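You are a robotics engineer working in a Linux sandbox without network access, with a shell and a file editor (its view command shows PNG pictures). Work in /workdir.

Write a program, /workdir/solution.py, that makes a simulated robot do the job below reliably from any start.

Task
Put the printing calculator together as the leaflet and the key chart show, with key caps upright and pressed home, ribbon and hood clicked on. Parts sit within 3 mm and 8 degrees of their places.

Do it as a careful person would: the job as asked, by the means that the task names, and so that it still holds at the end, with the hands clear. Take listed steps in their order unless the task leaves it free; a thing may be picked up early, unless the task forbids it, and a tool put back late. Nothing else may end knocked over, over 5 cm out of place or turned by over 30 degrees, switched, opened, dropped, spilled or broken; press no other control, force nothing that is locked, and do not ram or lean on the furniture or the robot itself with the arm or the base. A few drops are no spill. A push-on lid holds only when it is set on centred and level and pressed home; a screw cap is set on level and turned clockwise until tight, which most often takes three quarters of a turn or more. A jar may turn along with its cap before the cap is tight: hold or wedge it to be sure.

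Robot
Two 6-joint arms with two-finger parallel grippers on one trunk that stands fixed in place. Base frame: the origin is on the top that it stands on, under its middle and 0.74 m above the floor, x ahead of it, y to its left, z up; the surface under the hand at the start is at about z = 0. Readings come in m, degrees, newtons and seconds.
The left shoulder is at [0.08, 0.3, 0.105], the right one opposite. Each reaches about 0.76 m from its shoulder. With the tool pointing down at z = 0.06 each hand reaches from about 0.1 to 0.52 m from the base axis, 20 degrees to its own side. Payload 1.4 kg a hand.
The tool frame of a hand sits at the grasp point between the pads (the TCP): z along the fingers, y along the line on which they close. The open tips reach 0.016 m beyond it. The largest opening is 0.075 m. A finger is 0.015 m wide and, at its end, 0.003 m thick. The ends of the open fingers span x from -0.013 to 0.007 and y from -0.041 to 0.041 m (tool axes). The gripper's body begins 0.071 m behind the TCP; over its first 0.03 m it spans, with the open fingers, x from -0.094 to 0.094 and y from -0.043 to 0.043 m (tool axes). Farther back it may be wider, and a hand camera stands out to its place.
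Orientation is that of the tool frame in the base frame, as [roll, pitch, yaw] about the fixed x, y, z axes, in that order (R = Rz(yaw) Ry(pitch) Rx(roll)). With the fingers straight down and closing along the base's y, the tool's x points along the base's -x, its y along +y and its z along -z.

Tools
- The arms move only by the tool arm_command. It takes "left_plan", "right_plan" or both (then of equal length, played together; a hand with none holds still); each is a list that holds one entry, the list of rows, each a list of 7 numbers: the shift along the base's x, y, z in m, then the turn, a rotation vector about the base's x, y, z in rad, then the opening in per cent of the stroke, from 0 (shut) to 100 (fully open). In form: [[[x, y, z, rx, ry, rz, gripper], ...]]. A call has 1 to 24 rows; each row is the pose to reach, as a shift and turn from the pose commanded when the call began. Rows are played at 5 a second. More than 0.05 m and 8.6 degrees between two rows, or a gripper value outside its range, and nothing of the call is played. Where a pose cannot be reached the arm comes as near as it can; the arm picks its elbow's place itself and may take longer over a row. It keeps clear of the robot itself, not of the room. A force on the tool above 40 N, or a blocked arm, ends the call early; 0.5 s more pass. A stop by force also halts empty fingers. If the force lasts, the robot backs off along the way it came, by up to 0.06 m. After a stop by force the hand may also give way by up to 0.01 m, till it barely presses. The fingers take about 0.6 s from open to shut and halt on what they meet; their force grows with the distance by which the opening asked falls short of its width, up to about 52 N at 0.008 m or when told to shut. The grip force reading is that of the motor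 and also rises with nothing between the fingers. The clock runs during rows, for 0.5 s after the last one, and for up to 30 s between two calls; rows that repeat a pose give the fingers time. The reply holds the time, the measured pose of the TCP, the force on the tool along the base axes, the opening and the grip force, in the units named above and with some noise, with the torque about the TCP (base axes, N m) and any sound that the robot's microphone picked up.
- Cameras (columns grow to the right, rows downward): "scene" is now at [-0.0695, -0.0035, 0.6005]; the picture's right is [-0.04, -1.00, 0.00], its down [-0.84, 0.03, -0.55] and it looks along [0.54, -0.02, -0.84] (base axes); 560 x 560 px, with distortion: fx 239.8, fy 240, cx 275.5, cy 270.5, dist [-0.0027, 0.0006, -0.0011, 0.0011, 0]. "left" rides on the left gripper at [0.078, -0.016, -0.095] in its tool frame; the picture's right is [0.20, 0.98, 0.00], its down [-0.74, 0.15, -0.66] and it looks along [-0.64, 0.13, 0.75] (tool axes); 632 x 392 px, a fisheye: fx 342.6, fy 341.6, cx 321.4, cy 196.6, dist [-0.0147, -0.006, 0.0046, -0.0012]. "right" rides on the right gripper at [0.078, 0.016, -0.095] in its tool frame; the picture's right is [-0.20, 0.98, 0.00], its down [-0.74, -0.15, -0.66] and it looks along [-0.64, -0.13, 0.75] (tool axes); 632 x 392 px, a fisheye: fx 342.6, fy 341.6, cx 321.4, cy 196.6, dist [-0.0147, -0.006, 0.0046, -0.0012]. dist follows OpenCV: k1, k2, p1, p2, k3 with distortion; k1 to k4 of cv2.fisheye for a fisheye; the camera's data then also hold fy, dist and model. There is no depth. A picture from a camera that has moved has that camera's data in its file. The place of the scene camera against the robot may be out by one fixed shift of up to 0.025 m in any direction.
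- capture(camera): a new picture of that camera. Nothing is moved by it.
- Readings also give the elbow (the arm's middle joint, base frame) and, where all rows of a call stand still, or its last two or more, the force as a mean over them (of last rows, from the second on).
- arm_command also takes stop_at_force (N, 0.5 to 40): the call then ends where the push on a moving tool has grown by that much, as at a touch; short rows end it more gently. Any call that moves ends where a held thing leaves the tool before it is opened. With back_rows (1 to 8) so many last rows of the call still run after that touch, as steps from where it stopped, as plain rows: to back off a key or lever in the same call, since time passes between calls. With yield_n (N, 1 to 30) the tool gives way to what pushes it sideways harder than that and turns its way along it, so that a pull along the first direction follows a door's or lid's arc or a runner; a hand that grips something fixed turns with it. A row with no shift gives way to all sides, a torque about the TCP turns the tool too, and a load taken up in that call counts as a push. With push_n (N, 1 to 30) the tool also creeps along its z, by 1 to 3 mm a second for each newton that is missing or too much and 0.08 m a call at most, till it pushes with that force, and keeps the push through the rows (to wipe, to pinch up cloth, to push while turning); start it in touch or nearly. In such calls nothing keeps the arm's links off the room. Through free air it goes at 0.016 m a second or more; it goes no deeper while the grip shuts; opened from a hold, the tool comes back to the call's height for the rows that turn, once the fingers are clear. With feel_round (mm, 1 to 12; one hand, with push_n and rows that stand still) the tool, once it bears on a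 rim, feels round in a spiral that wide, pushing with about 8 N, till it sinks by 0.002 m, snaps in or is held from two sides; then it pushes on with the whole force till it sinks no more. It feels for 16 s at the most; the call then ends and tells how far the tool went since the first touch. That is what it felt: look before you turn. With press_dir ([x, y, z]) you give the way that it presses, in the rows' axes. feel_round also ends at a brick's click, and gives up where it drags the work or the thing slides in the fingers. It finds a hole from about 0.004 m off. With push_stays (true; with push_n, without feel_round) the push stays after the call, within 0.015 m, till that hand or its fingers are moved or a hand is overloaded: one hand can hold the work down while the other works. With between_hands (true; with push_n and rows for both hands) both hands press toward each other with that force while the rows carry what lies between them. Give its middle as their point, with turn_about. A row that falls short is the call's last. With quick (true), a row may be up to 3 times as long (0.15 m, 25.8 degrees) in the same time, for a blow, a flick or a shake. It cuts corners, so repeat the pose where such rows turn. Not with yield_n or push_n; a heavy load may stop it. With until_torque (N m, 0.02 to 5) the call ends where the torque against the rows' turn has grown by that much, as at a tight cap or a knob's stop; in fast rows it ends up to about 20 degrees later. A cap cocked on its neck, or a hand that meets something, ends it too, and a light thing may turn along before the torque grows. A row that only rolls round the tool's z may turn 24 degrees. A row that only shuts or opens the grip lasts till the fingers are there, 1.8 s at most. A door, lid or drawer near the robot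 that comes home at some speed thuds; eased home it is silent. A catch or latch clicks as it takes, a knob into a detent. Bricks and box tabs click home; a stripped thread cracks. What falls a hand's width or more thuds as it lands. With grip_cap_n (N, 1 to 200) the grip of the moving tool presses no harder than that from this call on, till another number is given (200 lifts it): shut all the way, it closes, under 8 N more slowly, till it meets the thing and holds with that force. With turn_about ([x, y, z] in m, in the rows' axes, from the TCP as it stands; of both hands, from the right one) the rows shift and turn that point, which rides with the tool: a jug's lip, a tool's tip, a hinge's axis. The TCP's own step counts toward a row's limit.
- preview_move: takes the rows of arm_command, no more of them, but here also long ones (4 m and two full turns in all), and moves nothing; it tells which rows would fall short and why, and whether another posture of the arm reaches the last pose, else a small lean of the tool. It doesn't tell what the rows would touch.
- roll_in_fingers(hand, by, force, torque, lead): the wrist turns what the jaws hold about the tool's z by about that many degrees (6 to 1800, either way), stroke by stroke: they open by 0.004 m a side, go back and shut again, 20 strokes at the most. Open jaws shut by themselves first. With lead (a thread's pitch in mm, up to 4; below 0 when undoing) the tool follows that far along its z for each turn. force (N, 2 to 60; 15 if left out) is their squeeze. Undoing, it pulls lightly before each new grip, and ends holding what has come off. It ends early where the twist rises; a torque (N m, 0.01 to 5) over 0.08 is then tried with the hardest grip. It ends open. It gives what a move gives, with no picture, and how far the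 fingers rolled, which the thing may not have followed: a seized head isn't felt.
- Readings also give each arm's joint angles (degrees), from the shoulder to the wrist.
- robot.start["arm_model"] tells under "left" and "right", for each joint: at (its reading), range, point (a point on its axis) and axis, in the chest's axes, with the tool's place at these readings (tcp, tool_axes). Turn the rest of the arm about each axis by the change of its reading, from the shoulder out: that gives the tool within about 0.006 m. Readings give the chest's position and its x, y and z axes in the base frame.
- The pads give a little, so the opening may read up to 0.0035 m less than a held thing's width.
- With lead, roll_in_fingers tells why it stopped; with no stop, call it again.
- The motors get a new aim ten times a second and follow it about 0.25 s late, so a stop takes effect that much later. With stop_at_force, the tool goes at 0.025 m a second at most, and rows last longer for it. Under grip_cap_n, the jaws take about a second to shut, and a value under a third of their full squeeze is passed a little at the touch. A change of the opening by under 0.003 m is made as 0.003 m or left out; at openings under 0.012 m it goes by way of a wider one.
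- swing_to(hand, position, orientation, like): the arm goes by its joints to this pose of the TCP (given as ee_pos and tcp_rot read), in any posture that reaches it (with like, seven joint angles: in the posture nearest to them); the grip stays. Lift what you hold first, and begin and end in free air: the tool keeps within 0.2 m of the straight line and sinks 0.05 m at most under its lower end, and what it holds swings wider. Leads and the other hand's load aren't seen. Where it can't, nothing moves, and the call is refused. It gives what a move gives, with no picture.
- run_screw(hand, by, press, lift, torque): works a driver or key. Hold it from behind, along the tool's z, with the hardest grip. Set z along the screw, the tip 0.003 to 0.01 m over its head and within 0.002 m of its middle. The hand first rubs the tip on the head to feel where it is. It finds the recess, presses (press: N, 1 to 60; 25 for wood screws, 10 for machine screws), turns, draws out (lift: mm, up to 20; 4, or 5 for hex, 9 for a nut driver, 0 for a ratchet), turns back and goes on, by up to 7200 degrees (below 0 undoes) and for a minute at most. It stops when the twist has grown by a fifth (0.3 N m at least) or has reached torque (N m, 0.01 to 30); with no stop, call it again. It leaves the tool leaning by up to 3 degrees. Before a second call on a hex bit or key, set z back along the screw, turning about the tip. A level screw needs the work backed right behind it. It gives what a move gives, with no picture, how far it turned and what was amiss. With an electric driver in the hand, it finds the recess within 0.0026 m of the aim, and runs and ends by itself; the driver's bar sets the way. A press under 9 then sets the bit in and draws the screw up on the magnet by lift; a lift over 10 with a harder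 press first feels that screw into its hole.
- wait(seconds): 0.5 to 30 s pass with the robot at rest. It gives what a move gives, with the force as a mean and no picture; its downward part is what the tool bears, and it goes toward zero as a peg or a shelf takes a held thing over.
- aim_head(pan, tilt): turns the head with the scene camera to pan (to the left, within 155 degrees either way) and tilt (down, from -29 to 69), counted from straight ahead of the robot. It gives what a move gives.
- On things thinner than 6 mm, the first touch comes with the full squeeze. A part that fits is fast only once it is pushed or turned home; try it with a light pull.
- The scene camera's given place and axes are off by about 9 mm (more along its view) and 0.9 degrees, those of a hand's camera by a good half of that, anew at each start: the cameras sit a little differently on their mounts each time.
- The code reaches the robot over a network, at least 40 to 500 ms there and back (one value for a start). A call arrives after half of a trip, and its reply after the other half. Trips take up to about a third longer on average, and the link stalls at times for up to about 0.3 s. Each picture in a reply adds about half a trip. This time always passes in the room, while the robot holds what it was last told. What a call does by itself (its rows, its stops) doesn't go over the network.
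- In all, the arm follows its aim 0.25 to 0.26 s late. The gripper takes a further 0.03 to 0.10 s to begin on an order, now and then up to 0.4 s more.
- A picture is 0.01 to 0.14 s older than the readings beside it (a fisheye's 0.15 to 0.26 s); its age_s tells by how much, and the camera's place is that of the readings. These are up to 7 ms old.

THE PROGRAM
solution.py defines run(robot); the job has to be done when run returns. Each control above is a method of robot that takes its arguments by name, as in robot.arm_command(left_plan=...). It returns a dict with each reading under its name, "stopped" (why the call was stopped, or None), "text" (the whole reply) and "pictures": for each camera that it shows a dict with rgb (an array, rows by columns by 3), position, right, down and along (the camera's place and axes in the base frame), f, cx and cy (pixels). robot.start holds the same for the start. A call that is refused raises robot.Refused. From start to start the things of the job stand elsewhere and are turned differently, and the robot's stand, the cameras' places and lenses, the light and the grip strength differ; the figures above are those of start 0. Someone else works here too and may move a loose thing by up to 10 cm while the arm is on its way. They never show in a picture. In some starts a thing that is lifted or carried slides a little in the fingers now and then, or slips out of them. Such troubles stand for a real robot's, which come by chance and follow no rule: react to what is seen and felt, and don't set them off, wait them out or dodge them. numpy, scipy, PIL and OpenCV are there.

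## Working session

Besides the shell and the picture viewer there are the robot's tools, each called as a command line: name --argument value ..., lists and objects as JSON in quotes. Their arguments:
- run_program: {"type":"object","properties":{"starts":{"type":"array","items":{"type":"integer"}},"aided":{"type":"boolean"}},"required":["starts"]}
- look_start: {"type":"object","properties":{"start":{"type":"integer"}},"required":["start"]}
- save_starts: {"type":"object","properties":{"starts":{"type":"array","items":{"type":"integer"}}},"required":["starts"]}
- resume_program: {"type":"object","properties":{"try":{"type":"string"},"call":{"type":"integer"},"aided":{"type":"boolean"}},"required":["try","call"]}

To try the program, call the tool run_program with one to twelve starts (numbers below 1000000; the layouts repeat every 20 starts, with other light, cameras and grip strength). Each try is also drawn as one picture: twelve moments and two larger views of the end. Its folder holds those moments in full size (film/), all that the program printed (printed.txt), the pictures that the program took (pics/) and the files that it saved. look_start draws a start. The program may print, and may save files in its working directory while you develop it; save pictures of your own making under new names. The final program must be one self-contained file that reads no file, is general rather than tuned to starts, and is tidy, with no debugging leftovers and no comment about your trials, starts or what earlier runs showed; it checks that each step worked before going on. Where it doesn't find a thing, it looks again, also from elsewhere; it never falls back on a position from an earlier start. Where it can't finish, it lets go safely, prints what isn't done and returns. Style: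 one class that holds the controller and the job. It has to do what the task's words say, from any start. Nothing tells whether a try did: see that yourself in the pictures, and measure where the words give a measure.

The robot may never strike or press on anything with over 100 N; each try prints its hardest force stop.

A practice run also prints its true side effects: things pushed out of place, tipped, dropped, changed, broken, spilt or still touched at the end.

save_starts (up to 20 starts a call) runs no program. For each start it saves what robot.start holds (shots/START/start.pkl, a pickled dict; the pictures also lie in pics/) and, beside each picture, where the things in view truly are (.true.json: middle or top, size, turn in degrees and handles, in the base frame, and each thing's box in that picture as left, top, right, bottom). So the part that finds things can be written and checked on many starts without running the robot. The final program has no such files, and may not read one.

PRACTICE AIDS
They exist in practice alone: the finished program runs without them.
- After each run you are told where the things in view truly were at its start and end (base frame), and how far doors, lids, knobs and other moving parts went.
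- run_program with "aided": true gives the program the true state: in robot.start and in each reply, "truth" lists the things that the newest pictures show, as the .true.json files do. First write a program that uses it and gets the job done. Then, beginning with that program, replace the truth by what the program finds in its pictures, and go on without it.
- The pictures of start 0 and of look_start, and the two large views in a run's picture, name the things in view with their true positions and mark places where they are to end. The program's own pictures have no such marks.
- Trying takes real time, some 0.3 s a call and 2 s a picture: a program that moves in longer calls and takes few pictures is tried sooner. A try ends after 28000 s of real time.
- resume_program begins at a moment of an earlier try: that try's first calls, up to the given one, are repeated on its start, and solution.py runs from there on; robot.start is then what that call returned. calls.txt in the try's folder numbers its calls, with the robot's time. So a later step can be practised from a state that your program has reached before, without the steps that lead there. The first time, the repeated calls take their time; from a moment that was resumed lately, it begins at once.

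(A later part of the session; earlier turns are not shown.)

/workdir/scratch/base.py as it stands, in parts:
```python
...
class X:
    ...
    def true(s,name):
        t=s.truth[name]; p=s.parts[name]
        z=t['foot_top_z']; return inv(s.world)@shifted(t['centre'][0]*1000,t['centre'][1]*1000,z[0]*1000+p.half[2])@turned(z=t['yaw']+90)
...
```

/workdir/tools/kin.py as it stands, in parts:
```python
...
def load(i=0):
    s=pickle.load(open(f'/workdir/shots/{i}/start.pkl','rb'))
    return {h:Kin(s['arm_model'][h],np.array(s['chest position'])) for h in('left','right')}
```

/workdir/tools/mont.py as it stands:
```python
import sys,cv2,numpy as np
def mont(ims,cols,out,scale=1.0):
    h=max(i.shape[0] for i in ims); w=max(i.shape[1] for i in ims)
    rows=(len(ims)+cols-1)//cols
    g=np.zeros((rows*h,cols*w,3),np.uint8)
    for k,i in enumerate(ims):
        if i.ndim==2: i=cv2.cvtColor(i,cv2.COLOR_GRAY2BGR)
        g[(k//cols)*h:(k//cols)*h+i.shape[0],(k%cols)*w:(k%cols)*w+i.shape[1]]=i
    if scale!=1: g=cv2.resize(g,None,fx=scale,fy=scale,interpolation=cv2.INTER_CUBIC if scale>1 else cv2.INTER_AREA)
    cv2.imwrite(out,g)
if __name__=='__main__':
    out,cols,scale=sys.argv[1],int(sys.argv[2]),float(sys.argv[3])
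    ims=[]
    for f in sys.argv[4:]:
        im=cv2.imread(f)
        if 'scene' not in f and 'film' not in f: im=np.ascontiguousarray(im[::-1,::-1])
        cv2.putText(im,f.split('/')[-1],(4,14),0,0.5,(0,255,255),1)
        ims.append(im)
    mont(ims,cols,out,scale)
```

```bash
cd /workdir && cat src/b_vision.py src/c_shapes.py
```

```text
# ---------------------------------------------------------------- cameras

GAMMA = 1.8


def view_of(picture):
    axes = np.transpose([picture['right'], picture['down'], picture['along']])
    rgb = picture['rgb'].astype(np.float32)
    return Record(rgb=cv2.GaussianBlur(rgb, (0, 0), 0.6),
                  light=cv2.GaussianBlur(255 * (rgb / 255) ** GAMMA, (0, 0), 0.6),
                  focal=np.array([picture['f'], picture.get('fy', picture['f'])]),
                  centre=np.array([picture['cx'], picture['cy']]),
                  dist=np.array(picture.get('dist', [0.0] * 4)),
                  fisheye=picture.get('model') == 'fisheye',
                  read=pose(Rotation.from_matrix(axes).as_matrix(), np.array(picture['position']) * 1000))


def distortion(view, t):
    k, t2 = view.dist, t * t
    return 1 + t2 * (k[0] + t2 * (k[1] + (t2 * (k[2] + t2 * k[3]) if view.fisheye else 0)))


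def project(view, points):
    r = np.hypot(points[..., 0], points[..., 1]) + 1e-9
    t = np.arctan2(r, points[..., 2]) if view.fisheye else r / np.maximum(points[..., 2], 1e-3)
    return points[..., :2] * (t * distortion(view, t) / r)[..., None] * view.focal + view.centre


def rays(view, pixels):
    m = (pixels - view.centre) / view.focal
    t = d = norm(m, axis=-1) + 1e-9
    for _ in range(4):
        t = d / distortion(view, t)
    t = t if view.fisheye else np.arctan(t)
    return np.concatenate([m * (np.sin(t) / d)[..., None], np.cos(t)[..., None]], -1)


def inside(view, pixels, margin=4):
    return ((pixels > margin) & (pixels < np.array(view.rgb.shape[1::-1]) - 1 - margin)).all(-1)


def sample(image, pixels, kind=cv2.INTER_LINEAR):
    pixels = pixels.astype(np.float32)
    return cv2.remap(image, pixels[..., 0], pixels[..., 1], kind, borderMode=cv2.BORDER_REPLICATE)


def camera_mount(hand):
    """Where a hand's camera is meant to sit in the tool frame."""
    s = 1 if hand == 'left' else -1
    axes = np.transpose([[0.2029 * s, 0.9792, 0], [-0.7384, 0.153 * s, -0.6568], [-0.6431, 0.1333 * s, 0.7541]])
    return pose(Rotation.from_matrix(axes).as_matrix(), (78, -16.2 * s, -95.2))


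# ---------------------------------------------------------------- edge models

def solid(corners, colour, shade=0.5, spacing=3.0):
    """A convex body with points along its edges; shade is the brightness of its sides against its top."""
    corners = np.array(corners, float)
    hull = ConvexHull(corners)
    planes, face = np.unique(np.round(hull.equations, 4) + 0.0, axis=0, return_inverse=True)
    points, along = [], []
    for i, (triangle, neighbours) in enumerate(zip(hull.simplices, hull.neighbors)):
        for k in range(3):
            if spacing and neighbours[k] > i and face[neighbours[k]] != face[i]:
                a, b = corners[np.delete(triangle, k)]
                count = round(norm(b - a) / spacing)
                points += [a + (b - a) * (j + 1) / (count + 1) for j in range(count)]
                along += [unit(b - a)] * count
    centre = corners.mean(0)
    return Record(corners=corners, planes=planes, centre=centre, radius=norm(corners - centre, axis=1).max(),
                  tones=np.outer(shade + (1 - shade) * np.clip(planes[:, 2], 0, 1), colour),
                  points=np.reshape(points, (-1, 3)), along=np.reshape(along, (-1, 3)))


def model_of(solids, backdrop=None):
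    return Record(solids=solids, backdrop=backdrop, points=np.vstack([s.points for s in solids]),
                  along=np.vstack([s.along for s in solids]))


def cast(scene, directions):
    """Depth, tone and index of what the rays meet first; a scene lists (model, pose in the camera)."""
    count = len(directions)
    depth, tone, which = np.full(count, np.inf), np.full((count, 3), np.nan), np.full(count, -1)
    for index, (model, T) in enumerate(scene):
        eye, local = inv(T)[:3, 3], directions @ T[:3, :3]
        for body in model.solids:
            c = body.centre - eye
            i = np.flatnonzero(c @ c - (local @ c) ** 2 < body.radius ** 2)
            if not len(i):
                continue
            slope = local[i] @ body.planes[:, :3].T + 1e-12
            t = -(body.planes[:, :3] @ eye + body.planes[:, 3]) / slope
            entries = np.where(slope < 0, t, -np.inf)
            entry = entries.max(1)
            hit = (entry > 0) & (entry < np.where(slope > 0, t, np.inf).min(1)) & (entry < depth[i])
            depth[i[hit]], tone[i[hit]], which[i[hit]] = entry[hit], body.tones[entries.argmax(1)[hit]], index
    return depth, tone, which


def visible_edges(view, model, T, others=()):
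    """The edge points that should show plainly: model point, pixel, normal and expected change of colour."""
    scene = [(model, T), *others]
    points = apply(T, model.points)
    i = np.flatnonzero(inside(view, project(view, points)) & (points[:, 2] > 10))
    i = i[cast(scene, unit(points[i]))[0] > norm(points[i], axis=1) - 0.7]
    distance, pixels = norm(points[i], axis=1), project(view, points[i])
    tangent = (project(view, points[i] + 0.1 * model.along[i] @ T[:3, :3].T) - pixels) / 0.1
    normal = unit(tangent)[:, ::-1] * [1, -1]
    across = pixels[:, None] + normal[:, None] * np.array([[-2.4], [-0.4], [0.4], [2.4]])
    depth, tone, which = cast(scene, rays(view, across).reshape(-1, 3))
    depth, tone, which = depth.reshape(-1, 4), tone.reshape(-1, 4, 3), which.reshape(-1, 4)
    if model.backdrop is not None:
        tone[which < 0] = model.backdrop
    unknown = np.isnan(tone[:, 1:3, 0]).any(1)
    tone = np.nan_to_num(tone, nan=-100)
    change = tone[:, 2] - tone[:, 1]
    size = norm(change, axis=1)
    alone = norm(tone[:, 0] - tone[:, 1], axis=1) + norm(tone[:, 3] - tone[:, 2], axis=1) < 0.6 * size
    strong = unknown | (size > norm(tone[:, 2] + tone[:, 1], axis=1) / 8)
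    sideways = norm(tangent, axis=1) * distance > 0.3 * view.focal[0]
    covered = ((which > 0) & (depth < distance[:, None] - 1)).any(1)
    keep = alone & strong & sideways & ~covered
    return Record(points=model.points[i[keep]], pixels=pixels[keep], normal=normal[keep],
                  change=np.where(unknown[:, None], 0, unit(change))[keep])


def edge_peaks(view, edges, reach):
    """Offsets and contrasts of the three strongest picture edges across each model edge."""
    offsets = spread(reach + 1.5, 0.5)
    line = edges.pixels[:, None] + edges.normal[:, None] * offsets[:, None]
    side = 1.2 * edges.normal[:, None, ::-1] * [1, -1]
    profile = sum(sample(view.light, line + k * side, cv2.INTER_CUBIC) for k in (-1, 0, 1)) / 3
    slope = profile[:, 4:] - profile[:, :-4]
    level = np.maximum((profile[:, 4:] + profile[:, :-4]).mean(2) / 510, 0.004) ** (1 / GAMMA)
    response = np.where(edges.change.any(1)[:, None], (slope * edges.change[:, None]).sum(2), norm(slope, axis=2))
    contrast = response / (np.sqrt(3) * GAMMA * level ** (GAMMA - 1) * (255 * level + 14))
    a, b, c = response[:, :-2], response[:, 1:-1], response[:, 2:]
    contrast = np.where((b > a) & (b >= c) & (contrast[:, 1:-1] > 0.11), contrast[:, 1:-1], 0)
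    at = offsets[3:-3] + np.clip(0.25 * (a - c) / np.minimum(a - 2 * b + c, -1e-6), -0.5, 0.5)
    best = np.argsort(-contrast, axis=1)[:, :3]
    return np.take_along_axis(at, best, 1), np.take_along_axis(contrast, best, 1)


def fit(view, model, T, others=(), slack=(20, 20, 20, 0.1, 0.1, 0.1), reaches=(8, 3), prior=None):
    """Refines a model's pose in the camera; slack is how far it may lie off the prior, in its own axes."""
    prior = T if prior is None else prior
    stiffness = np.diag(1 / np.square(slack)) if np.ndim(slack) == 1 else np.linalg.inv(slack)
    for reach in reaches:
        edges = visible_edges(view, model, T, others)
        if len(edges.points) < 6:
            return Record(pose=T, share=0.0, count=0, information=stiffness)
        at, contrast = edge_peaks(view, edges, reach)
        rows = np.arange(len(at))
        for scale in np.geomspace(0.7 * reach, 0.7, 7):
            points = apply(T, edges.points)
            pixels = project(view, points)
            pull = np.transpose([((project(view, points + 0.01 * axis) - pixels) * edges.normal).sum(1) / 0.01
                                 for axis in T[:3, :3].T])
            J = np.hstack([pull, np.cross(edges.points, pull)])
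            error = at - ((pixels - edges.pixels) * edges.normal).sum(1)[:, None]
            weight = 2 * np.minimum(contrast, 0.5) / (1 + (error / scale) ** 2) ** 2
            best = weight.argmax(1)
            error, weight = error[rows, best], weight[rows, best]
            information = J.T @ (J * weight[:, None])
            T = T @ twist(np.linalg.solve(information + stiffness,
                                          J.T @ (weight * error) - stiffness @ untwist(inv(prior) @ T)))
    good = (np.abs(error) < 1) & (weight > 0)
    return Record(pose=T, share=good.mean(), count=good.sum(), information=information)


def search(view, model, T, candidates, others=(), count=3, blur=2.0):
    """Of many poses near T, those that bring the model's edges best onto the picture's."""
    edges = visible_edges(view, model, T, others)
    if len(edges.points) < 6:
        return [T]
    few = slice(None, None, len(edges.points) // 200 + 1)
    grey = np.log(cv2.GaussianBlur(view.rgb.mean(2), (0, 0), blur) + 14)
    slope = np.dstack(np.gradient(grey)[::-1])
    pixels = project(view, edges.points[few] @ candidates[:, :3, :3].transpose(0, 2, 1) + candidates[:, None, :3, 3])
    across, sign = (sample(slope, pixels) * edges.normal[few]).sum(2), np.sign(edges.change[few].sum(1))
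    score = np.clip(np.where(sign == 0, np.abs(across) / 2, across * sign), -0.1 / blur, 0.2 / blur).mean(1)
    found = []
    for _ in range(count):
        best = score.argmax()
        found.append(candidates[best])
        score[np.abs(pixels[:, ::5] - pixels[best, ::5]).mean((1, 2)) < 2 * blur] = -np.inf
    return found


def twists(steps):
    T = np.tile(np.eye(4), (len(steps), 1, 1))
    T[:, :3, :3], T[:, :3, 3] = Rotation.from_rotvec(steps[:, 3:]).as_matrix(), steps[:, :3]
    return T


def best_of(fits):
    return max(fits, key=lambda f: f.share)


# ---------------------------------------------------------------- the things

TRAY_FLOOR = 4.0
DECK = 50.0
KEY_CHART = (('7', '8', '9', '-'), ('4', '5', '6', '+'), ('1', '2', '3', 'T'), (None, '0', None, None))
KEY_COLUMNS = (52.0, 21.0, -10.0, -50.0)
KEY_ROWS = ((-12.0, 44.0), (-43.0, 38.0), (-74.0, 32.0), (-105.0, 26.0))
KEY_COLOURS = {'-': (205, 45, 45), '+': (45, 95, 205), 'T': (50, 170, 90)}
STEM_PLATE, STEM_TOP = 6.45, 14.0
FINGER_TIP = np.array([0.8, 0.0, 13.1])
WIDEST = 75.0

WHITE, CREAM, BLACK, STEEL = (225, 225, 225), (230, 225, 190), (30, 32, 38), (150, 152, 155)
CASE, KEYPAD, FINGER = (125, 145, 160), (48, 50, 60), (22, 24, 24)


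def block(xs, ys, zs):
    return [(x, y, z) for x in xs for y in ys for z in zs]


def square(x, y, half, *levels):
    return block((x - half, x + half), (y - half, y + half), levels)


def calculator_model():
    solids = [solid(block((4.65, 127.8), (-81.45, 81.45), (0, DECK)), CASE),
              solid(block((-123.7, -120.3), (-76.3, 76.3), (0, 19.7)), CASE),
              solid(block((51.15, 58.8), (-29.8, 29.8), (DECK, DECK + 8.8)), (110, 110, 112)),
              solid(square(35, 0, 2.9, DECK, DECK + 6.3), STEEL, spacing=1.5)]
    cheek = ((-123.7, 0), (-123.7, 26.1), (4.65, 48.4), (4.65, 0))
    rail = ((-2.85, 0), (2.85, 0), (-2.85, 5.1), (2.85, 5.1), (-0.5, 7.5), (0.5, 7.5))
    prong = ((10.9, 23.5), (4.7, 23.5), (4.7, 32), (8.4, 38.8), (10.9, 38.8))
    for s in (1, -1):
        fork = (s * 30.7, s * 34.4)
        solids += [solid([(x, s * y, z) for x, z in cheek for y in (76.3, 81.45)], CASE),
                   solid([(x, s * 53.45 + y, DECK + z) for x in (16.8, 61.1) for y, z in rail], BLACK, 0.8),
                   solid(block((96.1, 117.9), fork, (DECK, DECK + 23.5)), STEEL, 0.75)]
        solids += [solid([(107 + t * x, y, DECK + z) for x, z in prong for y in fork], STEEL, 0.75) for t in (1, -1)]
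    for (x, z), keys in zip(KEY_ROWS, KEY_CHART):
        solids.append(solid(block((x - 15.5, x + 16.65), (-76.3, 76.3), (0, z)), KEYPAD, 0.3))
        for y, key in zip(KEY_COLUMNS, keys):
            if key:
                peg = square(x, y, 2.76, z + STEM_PLATE, z + 12.6) + square(x, y, 1.9, z + STEM_TOP)
                solids += [solid(square(x, y, 5.4, z, z + STEM_PLATE), STEEL, 0.2, 2.1), solid(peg, STEEL, 0.6, 2)]
    return model_of(solids)


def finger_rings(opening, side):
    """Cross-sections of a finger in the tool frame, from its tip to its root."""
    rings = ((13.1, -5.4, 7.0, -0.2, 2.75), (-13.6, -28.6, 6.85, 0.65, 7.5),
             (-50.8, -62.8, 6.7, 3.3, 23.1), (-62.0, -62.8, 6.7, 3.3, 23.1))
    return [block((x0, x1), (side * (opening / 2 + y0), side * (opening / 2 + y1)), (z,))
            for z, x0, x1, y0, y1 in rings]


def hand_model(opening):
    solids = [solid(block((-90, 12), (-65, 65), (-100, -62)), FINGER, 1, 0)]
    for side in (1, -1):
        rings = finger_rings(opening, side)
        solids += [solid(a + b, FINGER, 1) for a, b in zip(rings, rings[1:])]
    return model_of(solids, backdrop=(120, 120, 120))


def cylinder(radius, half, sides):
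    angles = np.linspace(0, 2 * np.pi, sides, endpoint=False)
    return [(radius * np.cos(a), y, radius * np.sin(a)) for a in angles for y in (-half, half)]


def box_part(name, size, colour, seat, rounding, spacing):
    """A part's own frame lies at its middle, turned as it is to sit on the calculator."""
    half = np.array(size) / 2
    corners = block(*zip(rounding - half, half - rounding))
    return Record(name=name, half=half, colour=colour, seat=shifted(*seat) @ shifted(z=half[2]),
                  model=model_of([solid(corners, colour, 0.55, spacing)]))


def parts_in_order():
    roll = model_of([solid(cylinder(24, 28, 36), WHITE, 0.8, 4), solid(cylinder(4, 40, 12), BLACK, 0.8, 2)])
    parts = [box_part('ribbon', (22, 56, 15), BLACK, (35, 0, DECK), (0.2, 0.3, 0.3), 2),
             box_part('hood', (52, 120, 24), CREAM, (39, 0, DECK), (0, 0, 0.2), 3),
             Record(name='roll', half=np.array([24.0, 28.0, 24.0]), colour=WHITE,
                    seat=shifted(107, 0, DECK + 27.5), model=roll)]
    for (x, z), keys in zip(KEY_ROWS, KEY_CHART):
        parts += [box_part(key, (17, 50 if key == '0' else 17, 13), KEY_COLOURS.get(key, WHITE),
                           (x, y, z + 7), (0.15, 0.15, 0.4), 1.5) for y, key in zip(KEY_COLUMNS, keys) if key]
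    return parts
```

```bash
cd /workdir && cat scratch/base.py scratch/e5.py; cat tools/pv.py tools/mk.sh
```

```text
import pickle
def down(yaw=0.0, lean=0.0):
    return turned(z=yaw) @ turned(y=-lean) @ turned(y=180)
np.set_printoptions(suppress=True,linewidth=200,precision=2)
def show(T): return f'{T[:3,3]} {Rotation.from_matrix(T[:3,:3]).as_euler("xyz",degrees=True)}'
NAMES=dict(zero='0',one='1',two='2',three='3',four='4',five='5',six='6',seven='7',eight='8',nine='9',plus='+',minus='-',total='T',printer='hood',paper='roll',ribbon='ribbon')
class X:
    def __init__(s,robot,world=(350,0,0)):
        s.robot=robot; s.reply=robot.start; s.world=shifted(*world); s.n=0; s.log=[]; s.truth={}
        s.calc=calculator_model(); s.parts={p.name:p for p in parts_in_order()}; s.placed=[]
        chest=np.array([0,0,.105]); s.arms={}
        s.note(robot.start)
        model=robot.start.get('arm_model') or MODEL
        for h in('left','right'):
            a=s.arms[h]=Record(hand=h,chain=chain_of(model[h],chest),error=np.zeros(len(ERROR_SPREAD)),doubt=np.diag(ERROR_SPREAD**2),eye=inv(camera_mount(h)),grip=75.,held=None,bias=np.zeros(3))
            v=view_of(robot.start['pictures'][h]); m=hand_model(s.opening(a)); r=spread(21,1.5)
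            c=twists(grid(r,r,spread(20,4),[0],[0],[0]))@a.eye
            f=best_of(fit(v,m,T,slack=(6,6,6,.01,.01,.01),prior=a.eye,reaches=(8,4,3)) for T in search(v,m,a.eye,c,blur=3))
            a.eye=f.pose; print('eye',h,f.share,inv(a.eye)[:3,3]-camera_mount(h)[:3,3])
    def note(s,rep):
        if 'left_ee_pos' in rep: s.reply=rep
        for t in rep.get('truth') or []:
            s.truth[NAMES.get(t['name'].split()[0],t['name'])]=t
        return rep
    def true(s,name):
        t=s.truth[name]; p=s.parts[name]
        z=t['foot_top_z']; return inv(s.world)@shifted(t['centre'][0]*1000,t['centre'][1]*1000,z[0]*1000+p.half[2])@turned(z=t['yaw']+90)
    def opening(s,a): return s.reply[a.hand+'_opening']*1000
    def joints(s,a): return np.radians(s.reply[a.hand+'_joint angles'])[JOINTS]
    def read(s,a): return shifted(*(np.array(s.reply[a.hand+'_ee_pos'])*1000+a.bias))@turned(*s.reply[a.hand+'_tcp_rot'])
    def force(s,a): return np.array(s.reply.get(a.hand+'_mean force',s.reply[a.hand+'_ft_force']))
    def tool(s,a,read=None):
        return inv(s.world)@stepped(s.read(a) if read is None else read,error_basis(a.chain,s.joints(a))@a.error)
    def cmd(s,a,steps,grip=None,**k):
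        if grip is not None: a.grip=grip
        rows=[[*(float(v)/1000 for v in st[:3]),*(float(v) for v in st[3:]),float(np.clip(a.grip/WIDEST*100,0,100))] for st in steps]
        s.n+=1; rep=s.note(s.robot.arm_command(**{a.hand+'_plan':[rows]},**k)); s.log.append((s.n,'cmd',a.hand,rows,k,{k:v for k,v in rep.items() if k!='pictures'}))
        extra=[l for l in rep['text'].split('\n') if not l.startswith(('left_','right_','chest','head','clock','left joints','right joints','truth'))]
        if rep['stopped'] or extra: print('   #',s.n,rep['stopped'],extra)
        return rep
    def rel(s,a,step,grip=None,hold=1,pace=30,**k):
        step=np.r_[step,np.zeros(6-len(step))]
        n=max(1,int(np.ceil(max(norm(step[:3])/pace,np.degrees(norm(step[3:]))/7.5)))); m=int(np.ceil(n/(24-hold))); n=int(np.ceil(n/m))
        for j in range(m): rep=s.cmd(a,[step/m*min(i+1,n)/n for i in range(n+hold)],grip,**k)
        return rep
    def stepto(s,a,goal):
        goal=s.world@goal; q,room=solve_joints(a.chain,goal)
        if room<0: print('   ROOM',room)
        return step_between(s.read(a),stepped(goal,-error_basis(a.chain,q)@a.error))
    def go(s,a,goal,grip=None,tol=4,**k):
        for i in range(3):
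            rep=s.rel(a,s.stepto(a,goal),grip,**k)
            if gap_between(s.tool(a),goal)[0]<tol or rep['stopped']: break
        return rep
    def cap(s,cam,tag=''):
        s.n+=1; rep=s.note(s.robot.capture(camera=cam)); s.log.append((s.n,'cap',cam,tag,rep['pictures'][cam],rep.get('truth'),{k:v for k,v in s.reply.items() if k!='pictures'})); return view_of(rep['pictures'][cam])
    def look(s,a,tag='',wide=False,calc=True):
        v=s.cap(a.hand,tag); read=v.read@inv(camera_mount(a.hand))
        a.bias+=.3*(read[:3,3]-s.read(a)[:3,3])
        tool=s.tool(a,read); v.hand=(hand_model(s.opening(a)),a.eye); v.T=a.eye@inv(tool); v.tool=tool; v.share=0
        others=[v.hand]+[(p.model,v.T@p.seat) for p in s.placed]
        if a.held:
            p=a.held; f=fit(v,p.model,a.eye@p.inhand,[v.hand],slack=(3,1,1,.03,.05,.03),reaches=(8,4,3)); v.held=f; v.inhand=inv(a.eye)@f.pose
            others.append((p.model,f.pose))
        if calc:
            r=spread(36 if wide else 8,2); 
            c=twists(grid(r,r,spread(12,6) if wide else [0],[0],[0],[-.03,0,.03] if wide else [0]))@v.T
            f=best_of(fit(v,s.calc,T,others,reaches=(8,5,3)) for T in search(v,s.calc,v.T,c,others,count=5 if wide else 1,blur=2.5)); v.share=f.share
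            if f.share>.5 and f.count>150:
                seen=inv(f.pose)@a.eye; H=error_basis(a.chain,s.joints(a))
                e=step_between(read,s.world@seen)-H@a.error; Kk=a.doubt@H.T@np.linalg.inv(H@a.doubt@H.T+np.diag(np.repeat([.7,.003],3)**2))
                a.error=a.error+Kk@e; a.doubt=a.doubt-Kk@H@a.doubt; v.T=f.pose; v.tool=seen
                v.e=e*np.repeat([1,57.3],3)
            else: print('   no calc',f.share,f.count)
        s.log.append((s.n,'look',a.hand,dict(T=v.T,eye=a.eye,opening=s.opening(a),share=v.share,held=a.held and (a.held.name,v.inhand,v.held.share),placed=[p.name for p in s.placed])))
        return v
    def calibrate(s,a):
        sg=1 if a.hand=='left' else -1
        s.go(a,shifted(-80,sg*200,150)@down(0,0))
        for i,(x,y,z,yaw,lean) in enumerate(((-80,90,130,0,0),(-40,0,110,0,10),(-50,30,120,-80,5))):
            s.go(a,shifted(x,sg*y,z)@down(sg*yaw,lean)); v=s.look(a,'calib',wide=i==0); print('calib',a.hand,round(v.share,2),getattr(v,'e',None))
        s.go(a,shifted(-80,sg*200,150)@down(0,0))
    def park(s,a):
        s.go(a,shifted(-80,(1 if a.hand=='left' else -1)*330,160)@down(0,0))
    def see(s,a,p,T,tag='see'):
        v=s.look(a,tag,calc=False); r=spread(8,1.5)
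        c=v.T@T@twists(grid(r,r,[0],[0],[0],[0]))
        f=best_of(fit(v,p.model,t,[v.hand],slack=(10,10,.01,1e-3,1e-3,.2),prior=v.T@T,reaches=(6,3)) for t in search(v,p.model,v.T@T,c,[v.hand]))
        T2=inv(v.T)@f.pose; print('  see',p.name,round(f.share,2),show(T2),'truth',show(s.true(p.name))); return T2
    def pick(s,a,p,grasp,width,force=200):
        """grasp: tool in part frame"""
        T=s.true(p.name); t=s.tool(a)
        s.go(a,shifted(z=max(t[2,3],120)-t[2,3])@t); g=T@grasp
        s.go(a,shifted(z=120-g[2,3])@g,grip=min(75,width+26))
        s.go(a,shifted(z=30+p.half[2])@g); s.cap(a.hand); T=s.true(p.name); g=T@grasp; s.go(a,shifted(z=30+p.half[2])@g)
        T=s.see(a,p,T); s.go(a,shifted(z=10)@T@grasp,tol=2); T=s.see(a,p,T)
        s.go(a,T@grasp,tol=1.5,stop_at_force=12); print('  at grasp',show(inv(T)@s.tool(a)),s.force(a))
        s.rel(a,[0,0,0],grip=0,hold=5,grip_cap_n=force); print('  closed',s.opening(a),s.reply[a.hand+'_grasp_force'])
        p.inhand=inv(s.tool(a))@T; p.inhand[1,3]=0; a.held=p; print('  expected in hand',show(p.inhand))
        s.rel(a,[0,0,40]); v=s.look(a,'held',calc=False); print('  seen in hand',show(v.inhand),v.held.share,s.opening(a)); p.inhand=v.inhand
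        t=s.tool(a); s.go(a,shifted(z=125-t[2,3])@t)
    def save(s): pickle.dump(s.log,open('log.pkl','wb'))
def grasp_of(p,quarter,lean):
    a=np.radians(lean); low=5*np.cos(a)+6.2*abs(np.sin(a))
    z={'roll':0.,'hood':0.,'ribbon':0.}.get(p.name,0.); z=max(z,low+dict(ribbon=7,hood=10).get(p.name,4)-p.half[2])
    return shifted(z=z)@down(90*quarter,lean)@shifted(*(np.array([0,0,5.])-FINGER_TIP))
def plan(x,p,T):
    best=[]
    for a in [x.arms['left' if T[1,3]>0 else 'right']]:
        for k in (-1,0,1,2):
            w=2*p.half[1-k%2]
            if w>60 or (p.name=='roll' and k%2==0) or (p.name=='ribbon' and k%2): continue
            for lean in (0,10,20,30):
                g=grasp_of(p,k,lean)
                room=min(solve_joints(a.chain,x.world@shifted(z=z)@t@g)[1] for t in (T,p.seat) for z in (0,35))
                best.append((min(room,10)-.2*lean+.01*room,a.hand,k,lean,w,room))
    return max(best)
def run(robot):
    x=X(robot)
    try:
        L,R=x.arms['left'],x.arms['right']
        x.park(R); x.park(L); x.calibrate(R); x.park(R); x.calibrate(L); x.park(L); last=L
        tests={'7':(0,1.2,'push'),'8':(0,2,'push'),'9':(0,3,'push'),'-':(2,0,'push'),'4':(-2,0,'push'),'5':(0,4,'feel'),'6':(3,3,'feel'),'+':(0,0,'feel'),'1':(0,0,'stop'),'2':(-3.5,0,'feel'),'3':(1.5,1.5,'stop'),'T':(0,0,'push'),'0':(0,0,'push')}
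        for p in x.parts.values():
            x.cap('scene'); T=x.true(p.name); _,h,k,lean,w,room=plan(x,p,T); a=x.arms[h]; print('=====',p.name,h,k,lean,round(room))
            if a is not last: x.park(last); last=a
            if p.name not in('roll','hood','ribbon'):
                r=np.array([.3,.3,.35]); r[1-k%2]=0; p.model=model_of([solid(block(*zip(r-p.half,p.half-r)),p.colour,.55,1.5)])
            x.pick(a,p,grasp_of(p,k,lean),w,25 if p.name=='roll' else 200)
            if 0:
                x.go(R,shifted(-20,-90,190)@down(90,50)); x.go(L,shifted(-20,120,170)@down(-90,55),grip=75); x.cap('left','under')
                x.go(L,shifted(-20,40,150)@down(-90,55)); x.cap('left','under'); x.go(L,shifted(-20,120,170)@down(-90,55)); x.park(L)
            dx,dy,how=tests.get(p.name,(0,0,'push'))
            up=dict(ribbon=15,hood=22,roll=22).get(p.name,11); goal=shifted(dx,dy,up)@p.seat
            def err(tag,goal=goal):
                v=x.look(a,tag); p.inhand=v.inhand; T=v.tool@v.inhand; e=step_between(goal,T); print(tag,'off',e*np.repeat([1,57.3],3),'inhand',show(v.inhand),round(v.share,2),round(v.held.share,2),x.force(a)); return step_between(v.tool,goal@inv(v.inhand))
            x.go(a,shifted(z=30)@goal@inv(p.inhand)); x.go(a,goal@inv(p.inhand)); e=err('first')
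            J=forward(a.chain,x.joints(a))[1]
            for i in range(4):
                b=np.r_[0,0,14,0,0,0]; c=J@np.radians([1.2,0,0,0,1.5,1.5]); g=1 if i==0 else .7
                x.cmd(a,[g*e+b*u+c*v for u,v in ((.7,.5),(1,1),(1,1),(1,-.8),(1,-.8),(1,.6),(1,.6),(1,-.4),(1,-.4),(1,.25),(1,.25),(.85,-.12),(.7,-.12),(.55,0),(.4,0),(.25,0),(.12,0),(0,0),(0,0))]); e=err('again')
                if norm(e[:2])<.6: break
            x.rel(a,[0,0,-up-3],pace=2.5,hold=2); err('down',p.seat)
            if p.name=='roll': pass
            elif how=='push':
                for n in (15,25,30):
                    r=x.cmd(a,[np.zeros(6)]*12,push_n=n,press_dir=[0,0,-1]); err('pushed',p.seat)
                    if 'heard' in r['text']: break
            elif how=='feel': r=x.cmd(a,[np.zeros(6)]*6,push_n=15,press_dir=[0,0,-1],feel_round=5); err('felt',p.seat)
            else:
                r=x.rel(a,[0,0,-40],pace=4,stop_at_force=14); err('stopped',p.seat)
            for i in range(5):
                f=x.force(a)[2]
                if f<1.5: break
                x.rel(a,[0,0,min(f*1.2,15)],hold=3)
            err('eased',p.seat)
            x.rel(a,[0,0,0],grip=min(75,w+9),hold=4,grip_cap_n=200); a.held=None; x.rel(a,[0,0,35],pace=10); v=x.look(a,'after'); x.placed.append(p)
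            f=fit(v,p.model,v.T@p.seat,[v.hand],slack=(5,5,5,.1,.1,.1),reaches=(6,3)); print('seen',step_between(p.seat,inv(v.T)@f.pose)*np.repeat([1,57.3],3),round(f.share,2)); print(x.truth[p.name])
        x.park(last); x.cap('scene','end'); print(x.truth); x.calibrate(L); x.park(L); x.calibrate(R); x.park(R)
    finally:
        x.save()
"""pv.py run scale cols tag|index[:x0,y0,x1,y1] ..."""
import sys,pickle; sys.path.insert(0,'/workdir/tools')
from mont import *
import glob
L=[e for e in pickle.load(open(glob.glob(f'/workdir/runs/{sys.argv[1]}*/log.pkl')[0],'rb')) if e[1]=='cap']; sc=float(sys.argv[2]); ims=[]
for a in sys.argv[4:]:
    k,_,box=a.partition(':')
    for e in L:
        if str(e[0])==k or e[3]==k:
            im=e[4]['rgb'][:,:,::-1]
            if e[2]!='scene': im=im[::-1,::-1]
            if box: x0,y0,x1,y1=map(int,box.split(',')); im=im[y0:y1,x0:x1]
            im=cv2.resize((255*(im/255.)**.7).astype(np.uint8),None,fx=sc,fy=sc,interpolation=cv2.INTER_CUBIC); cv2.putText(im,f'{e[0]} {e[3]}',(4,14),0,0.5,(0,255,255),1); ims.append(im)
mont(ims,int(sys.argv[3]),'/workdir/scratch/z.png')
#!/bin/bash
cd /workdir; cat src/a_geometry.py src/b_vision.py src/c_shapes.py scratch/base.py "$@" > solution.py; python -m py_compile solution.py
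```

View /workdir/start0/pics/000_scene.png

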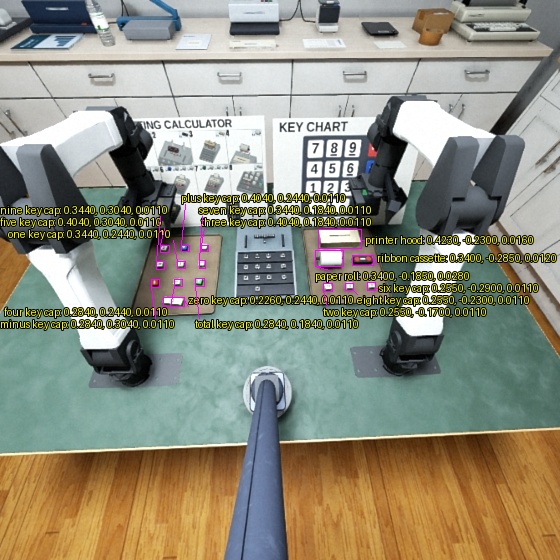

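```bash
cd /workdir && cat scratch/s1.py; ls shots/0 shots/0/pics; python - <<'E'
import json
d=json.load(open('shots/0/pics/000_scene.true.json')) if __import__('os').path.exists('shots/0/pics/000_scene.true.json') else None
print(json.dumps(d)[:3000])
E
cat tools/mont.py; head -c 6000 runs/009_start0/printed.txt
```

```text
import sys,pickle; sys.path.insert(0,'/workdir'); sys.path.insert(0,'/workdir/tools')
from solution import *; from mont import mont
L=pickle.load(open('runs/009_start0/log.pkl','rb'))
caps={e[0]:e for e in L if e[1]=='cap'}; looks={e[0]:e[3] for e in L if e[1]=='look'}
parts={p.name:p for p in parts_in_order()}
def crop(v,T,models,half=45,sc=7):
    c=project(v,T[:3,3]).astype(int); im=(255*(caps[n][4]['rgb'][:,:,::-1]/255.)**.7).astype('u1')
    im=cv2.resize(cv2.getRectSubPix(im,(2*half+1,2*half+1),(float(c[0]),float(c[1]))),None,fx=sc,fy=sc,interpolation=cv2.INTER_CUBIC)
    for m in models:
        for u in visible_edges(v,m,T).pixels: cv2.circle(im,tuple((((u-c+half+.5)*sc-.5)*16).astype(int)),20,(0,255,0),-1,cv2.LINE_AA,4)
    return im[::-1,::-1].copy()
if __name__=='__main__':
    ims=[]; full=model_of([solid(block((-8.5,8.5),(-8.5,8.5),(-6.5,6.5)),WHITE,.55,2)])
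    for n,k in looks.items():
        if caps[n][3]=='after' and k['placed'] and len(k['placed'])in(4,5,8,10,13,14):
            p=list(parts.values())[len(k['placed'])]; v=view_of(caps[n][4]); ims.append(crop(v,k['T']@p.seat,[full],35,8))
    mont(ims,3,'scratch/z.png')
shots/0:
pics
start.pkl

shots/0/pics:
000_left.json
000_left.png
000_left.true.json
000_right.json
000_right.png
000_right.true.json
000_scene.json
000_scene.png
000_scene.true.json
{"time_s": 0.0, "things": [{"name": "paper roll", "centre": [0.34, -0.185, 0.028], "size": [0.08, 0.048, 0.048], "yaw": -90.0, "tilt": 0, "foot_top_z": [0.004, 0.052], "box": [315, 250, 343, 266]}, {"name": "zero key cap", "centre": [0.226, 0.244, 0.011], "size": [0.05, 0.017, 0.013], "yaw": -98.0, "tilt": 0, "foot_top_z": [0.004, 0.017], "box": [163, 297, 184, 306]}, {"name": "one key cap", "centre": [0.344, 0.244, 0.011], "size": [0.017, 0.017, 0.013], "yaw": -91.0, "tilt": 0, "foot_top_z": [0.004, 0.017], "box": [177, 261, 185, 268]}, {"name": "two key cap", "centre": [0.255, -0.17, 0.011], "size": [0.017, 0.017, 0.013], "yaw": 6.0, "tilt": 0, "foot_top_z": [0.004, 0.017], "box": [323, 283, 332, 291]}, {"name": "three key cap", "centre": [0.404, 0.184, 0.011], "size": [0.017, 0.017, 0.013], "yaw": -94.0, "tilt": 0, "foot_top_z": [0.004, 0.017], "box": [201, 245, 208, 251]}, {"name": "four key cap", "centre": [0.284, 0.244, 0.011], "size": [0.017, 0.017, 0.013], "yaw": -177.0, "tilt": 0, "foot_top_z": [0.004, 0.017], "box": [174, 279, 182, 286]}, {"name": "five key cap", "centre": [0.404, 0.304, 0.011], "size": [0.017, 0.017, 0.013], "yaw": -97.0, "tilt": 0, "foot_top_z": [0.004, 0.017], "box": [160, 245, 169, 252]}, {"name": "six key cap", "centre": [0.255, -0.29, 0.011], "size": [0.017, 0.017, 0.013], "yaw": -90.0, "tilt":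 0, "foot_top_z": [0.004, 0.017], "box": [367, 282, 375, 290]}, {"name": "seven key cap", "centre": [0.344, 0.184, 0.011], "size": [0.017, 0.017, 0.013], "yaw": 7.0, "tilt": 0, "foot_top_z": [0.004, 0.017], "box": [199, 260, 205, 268]}, {"name": "eight key cap", "centre": [0.255, -0.23, 0.011], "size": [0.017, 0.017, 0.013], "yaw": -93.0, "tilt": 0, "foot_top_z": [0.004, 0.017], "box": [345, 283, 353, 290]}, {"name": "nine key cap", "centre": [0.344, 0.304, 0.011], "size": [0.017, 0.017, 0.013], "yaw": -176.0, "tilt": 0, "foot_top_z": [0.004, 0.017], "box": [156, 261, 164, 269]}, {"name": "total key cap", "centre": [0.284, 0.184, 0.011], "size": [0.017, 0.017, 0.013], "yaw": -96.0, "tilt": 0, "foot_top_z": [0.004, 0.017], "box": [195, 278, 204, 286]}, {"name": "plus key cap", "centre": [0.404, 0.244, 0.011], "size": [0.017, 0.017, 0.013], "yaw": -89.0, "tilt": 0, "foot_top_z": [0.004, 0.017], "box": [181, 245, 189, 251]}, {"name": "minus key cap", "centre": [0.284, 0.304, 0.011], "size": [0.017, 0.017, 0.013], "yaw": 8.0, "tilt": 0, "foot_top_z": [0.004, 0.017], "box": [151, 279, 159, 287]}, {"name": "ribbon cassette", "centre": [0.34, -0.285, 0.012], "size": [0.056, 0.022, 0.015], "yaw": -90.0, "tilt": 0, "foot_top_z": [0.004, 0.019], "box": [352, 255, 373, 265]}, {"name": "printer hood", "centre": [0.423, -0.23, 0.016], "size": [0.12, 0.052, 0.024], "yaw": -90.0, "tilt": 0, "foot_top_z": [0.004, 0.028], "box": [318, 229, 361, 248]}]}
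import sys,cv2,numpy as np
def mont(ims,cols,out,scale=1.0):
    h=max(i.shape[0] for i in ims); w=max(i.shape[1] for i in ims)
    rows=(len(ims)+cols-1)//cols
    g=np.zeros((rows*h,cols*w,3),np.uint8)
    for k,i in enumerate(ims):
        if i.ndim==2: i=cv2.cvtColor(i,cv2.COLOR_GRAY2BGR)
        g[(k//cols)*h:(k//cols)*h+i.shape[0],(k%cols)*w:(k%cols)*w+i.shape[1]]=i
    if scale!=1: g=cv2.resize(g,None,fx=scale,fy=scale,interpolation=cv2.INTER_CUBIC if scale>1 else cv2.INTER_AREA)
    cv2.imwrite(out,g)
if __name__=='__main__':
    out,cols,scale=sys.argv[1],int(sys.argv[2]),float(sys.argv[3])
    ims=[]
    for f in sys.argv[4:]:
        im=cv2.imread(f)
        if 'scene' not in f and 'film' not in f: im=np.ascontiguousarray(im[::-1,::-1])
        cv2.putText(im,f.split('/')[-1],(4,14),0,0.5,(0,255,255),1)
        ims.append(im)
    mont(ims,cols,out,scale)
eye left 0.9629629629629629 [ 9.28 -0.28  2.63]
eye right 0.8775510204081632 [ 0.49  0.01 -6.37]
calib right 0.86 [ 4.72 -9.16 -2.53 -2.84  1.   -0.23]
calib right 0.75 [-0.32 -1.33  0.25 -0.26  0.08  0.18]
calib right 0.64 [-0.03 -0.38 -0.14 -0.53  0.35 -0.15]
calib left 0.79 [ 1.2   3.25 -2.95  1.67 -1.34 -0.6 ]
calib left 0.73 [ 0.99  0.09 -0.4   0.43  0.05 -0.05]
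calib left 0.65 [-0.14  0.1  -0.57  0.42  0.18 -0.03]
===== ribbon right 0 10 8
  see ribbon 0.81 [ -11.83 -286.88   11.5 ] [-0.    0.01  0.18] truth [ -10.  -285.    11.5] [0. 0. 0.]
  see ribbon 0.7 [ -12.71 -287.86   11.5 ] [-0.    0.01 -0.  ] truth [ -10.  -285.    11.5] [0. 0. 0.]
  at grasp [-0.93  0.64 11.61] [-179.82    9.96  179.83] [-1.1  0.  -1.2]
  closed 55.199999999999996 51.8
  expected in hand [ 0.8   0.   11.82] [-179.82   -9.95  179.89]
  seen in hand [ 1.12  0.32 10.93] [-179.7    -9.51  179.35] 0.5510204081632653 55.199999999999996
first off [-0.46  0.06 -3.68 -0.29  0.02  0.3 ] inhand [ 0.99  0.1  10.88] [-179.48   -9.05  179.14] 0.63 0.63 [0.5 1.1 0.8]
again off [-1.48  0.03  2.54  0.21 -0.48  0.08] inhand [ 0.88  0.01 11.  ] [-179.5    -8.87  179.25] 0.65 0.61 [0.6 0.5 0.1]
again off [ 0.33  0.26 -1.13 -0.   -0.1   0.09] inhand [ 0.81  0.04 11.11] [-179.42   -8.82  179.21] 0.63 0.63 [0.9 2.  0.5]
down off [-0.44  0.41  2.09  0.58  0.75  0.28] inhand [ 1.74  0.14 10.18] [-179.13  -10.02  178.99] 0.61 0.94 [1.59 1.85 2.13]
pushed off [-0.77  0.23  1.83  1.97 -0.54  0.44] inhand [2.03 0.13 9.81] [-179.13  -10.25  179.02] 0.62 0.92 [ 1.68  1.18 11.04]
   # 51 None ['heard: snap']
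pushed off [-1.22 -0.1   1.08  2.52 -1.05  0.68] inhand [2.1  0.13 9.47] [-179.32  -11.18  178.94] 0.66 0.8 [ 0.03  1.32 20.34]
eased off [-1.02  0.04  1.1   0.98  0.38  0.52] inhand [2.2  0.07 9.42] [-179.54  -11.2   179.23] 0.63 0.9 [-5.07 -4.06  0.62]
seen [-0.77  0.17  0.77  0.31  0.49 -0.1 ] 0.88
{'name': 'ribbon cassette', 'centre': [0.385, 0.0, 0.058], 'size': [0.056, 0.022, 0.015], 'yaw': -91.0, 'tilt': 0, 'foot_top_z': [0.05, 0.065]}
===== hood right 1 20 19
  see hood 0.65 [  76.59 -230.43   16.  ] [ 0.01 -0.    0.26] truth [  73. -230.   16.] [0. 0. 0.]
  see hood 0.53 [  75.42 -229.21   16.  ] [ 0.01 -0.01 -0.37] truth [  73. -230.   16.] [0. 0. 0.]
  at grasp [-0.55 -2.65 10.53] [179.86  19.92 -90.37] [ 0.3 -0.4 -0.4]
  closed 51.3 51.5
  expected in hand [ 1.8   0.   12.16] [160.08   0.06 -90.25]
  seen in hand [ 2.72 -0.2   9.15] [160.3    0.11 -90.9 ] 0.825 51.3
first off [-1.38 -1.24 -0.06 -1.19  1.22 -0.24] inhand [ 2.97 -0.01  8.62] [159.71  -0.52 -90.67] 0.81 0.8 [ 0.  -0.4  0.2]
again off [-0.74 -0.1  -3.44 -0.1   0.43  0.07] inhand [2.96 0.07 8.52] [159.86  -0.66 -90.72] 0.79 0.81 [ 1.   1.9 -0.9]
again off [ 0.29  0.68 -1.14  0.02 -0.35  0.02] inhand [2.94 0.04 8.58] [159.96  -0.36 -90.85] 0.8 0.76 [-2.4 -1.6 -1.3]
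again off [-1.01 -0.69 -1.32 -0.03  0.18 -0.14] inhand [2.94 0.12 8.48] [160.    -0.42 -90.87] 0.8 0.81 [0.6 1.5 0.1]
again off [-0.61  1.05  1.49  0.12  0.02 -0.07] inhand [2.95 0.09 8.51] [159.95  -0.43 -90.83] 0.77 0.81 [ 1.6  1.1 -0.2]
down off [-0.22  0.84  1.47  0.12  0.08 -0.16] inhand [2.87 0.05 8.56] [159.88  -0.67 -90.65] 0.78 0.76 [1.57 1.1  2.89]
pushed off [-0.25  0.97  0.74  0.46 -1.47 -0.29] inhand [2.95 0.16 8.42] [158.7   -0.64 -90.69] 0.77 0.76 [ 0.74 -0.01 11.  ]
   # 94 None ['heard: snap']
pushed off [-0.11  0.85  0.14  0.09 -1.01 -0.48] inhand [3.1  0.14 8.  ] [156.3   -1.4  -90.15] 0.78 0.79 [-1.4  -3.38 20.88]
eased off [ 0.07  0.58 -0.06 -0.08  0.41 -0.42] inhand [3.11 0.19 7.96] [156.93  -1.25 -90.28] 0.78 0.83 [-4.19 -4.36  1.32]
seen [ 0.1   0.46 -0.11 -0.04  0.71 -0.42] 0.78
{'name': 'printer hood', 'centre': [0.389, 0.0, 0.062], 'size': [0.12, 0.052, 0.024], 'yaw': -91.0, 'tilt': 0, 'foot_top_z': [0.05, 0.074]}
===== roll right 1 30 15
  see roll 0.6 [  -8.86 -185.69   28.  ] [ 0.   -0.   -0.01] truth [ -10. -185.   28.] [0. 0. 0.]
  see roll 0.44 [  -9.15 -186.55   28.  ] [ 0.   -0.    0.31] truth [ -10. -185.   28.] [0. 0. 0.]
  at grasp [-0.03 -2.53  6.24] [179.95  29.95 -90.35] [1.  1.  0.2]
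  closed 47.7 25.8
  expected in hand [0.81 0.   6.64] [150.05   0.08 -90.3 ]
  seen in hand [1.83 0.08 5.35] [149.86   0.75 -89.7 ] 0.7088607594936709 47.7
first off [-0.34 -0.19  0.2  -4.27 -0.59  0.25] inhand [1.8  0.18 4.85] [145.35   0.9  -90.33] 0.76 0.83 [-5.  -3.  -2.4]
again off [-1.7   1.44 -7.73 -0.54  0.91 -0.25] inhand [1.94 0.17 4.79] [145.27   1.04 -90.4 ] 0.67 0.62 [ 1.4  1.  -1.2]
again off [-0.74  0.61 -2.24 -0.4  -0.37  0.09] inhand [1.88 0.16 4.82] [145.15   1.36 -90.64] 0.72 0.77 [ 2.4  0.5 -1.3]
again off [-0.12 -0.14 -0.63  0.01 -0.1  -0.34] inhand [1.84 0.11 4.88] [145.2    1.55 -90.67] 0.71 0.83 [3.5 2.1 0. ]
down off [ 3.91 -0.48  3.2  -0.41 -1.16  0.49] inhand [1.82 0.11 4.83] [145.11   1.67 -90.7 ] 0.59 0.65 [2.24 1.14 1.11]
   no calc 0.5568181818181818 147
eased off [ 1.71 -0.73  0.71  0.06 -1.09 -0.24] inhand [1.79 0.11 4.88] [145.09   1.87 -90.85] 0.56 0.64 [2.24 1.14 1.11]
seen [ 0.3   1.29 -0.21  0.15 -0.92 -0.04] 0.65
{'name': 'paper roll', 'centre': [0.457, 0.001, 0.078], 'size': [0.08, 0.048, 0.048], 'yaw': -90.0, 'tilt': 0, 'foot_top_z': [0.054, 0.102]}
===== 7 left -1 0 10
  see 7 0.73 [  7.35 159.04  10.5 ] [-0.   -0.   99.14] truth [  9.  158.   10.5] [ 0.  0. 97.]
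  see 7 0.62 [  7.74 159.35  10.5 ] [-0.   -0.   97.13] truth [  9.  158.   10.5] [ 0.  0. 97.]
  at grasp [-0.38 -1.39 13.9 ] [-179.79    0.24   89.66] [0.2 1.2 7.3]
  closed 16.5 52.0
  expected in hand [ 3.29  0.   12.87] [-179.37    2.31   89.4 ]
  seen in hand [ 2.17  0.24 12.27] [178.37   1.07  89.74] 1.0 16.2
first off [ 1.36 -2.62  2.09 -0.82 -0.53 -0.35] inhand [ 1.96  0.16 12.57] [177.61   1.59  89.82] 0.68 0.9 [ 0.3 -0.3  0.4]
again off [-0.97  0.09 -1.86 -0.56 -0.18  0.23] inhand [ 1.64  0.26 12.79] [176.89   1.7   89.47] 0.68 1.0 [-0.5 -0.1  0.6]
again off [-0.35 -0.07 -1.26 -0.42  0.34 -0.08] inhand [ 1.47  0.29 13.  ] [176.62   1.47  89.54] 0.7 1.0 [ 0.7 -0.4  
```

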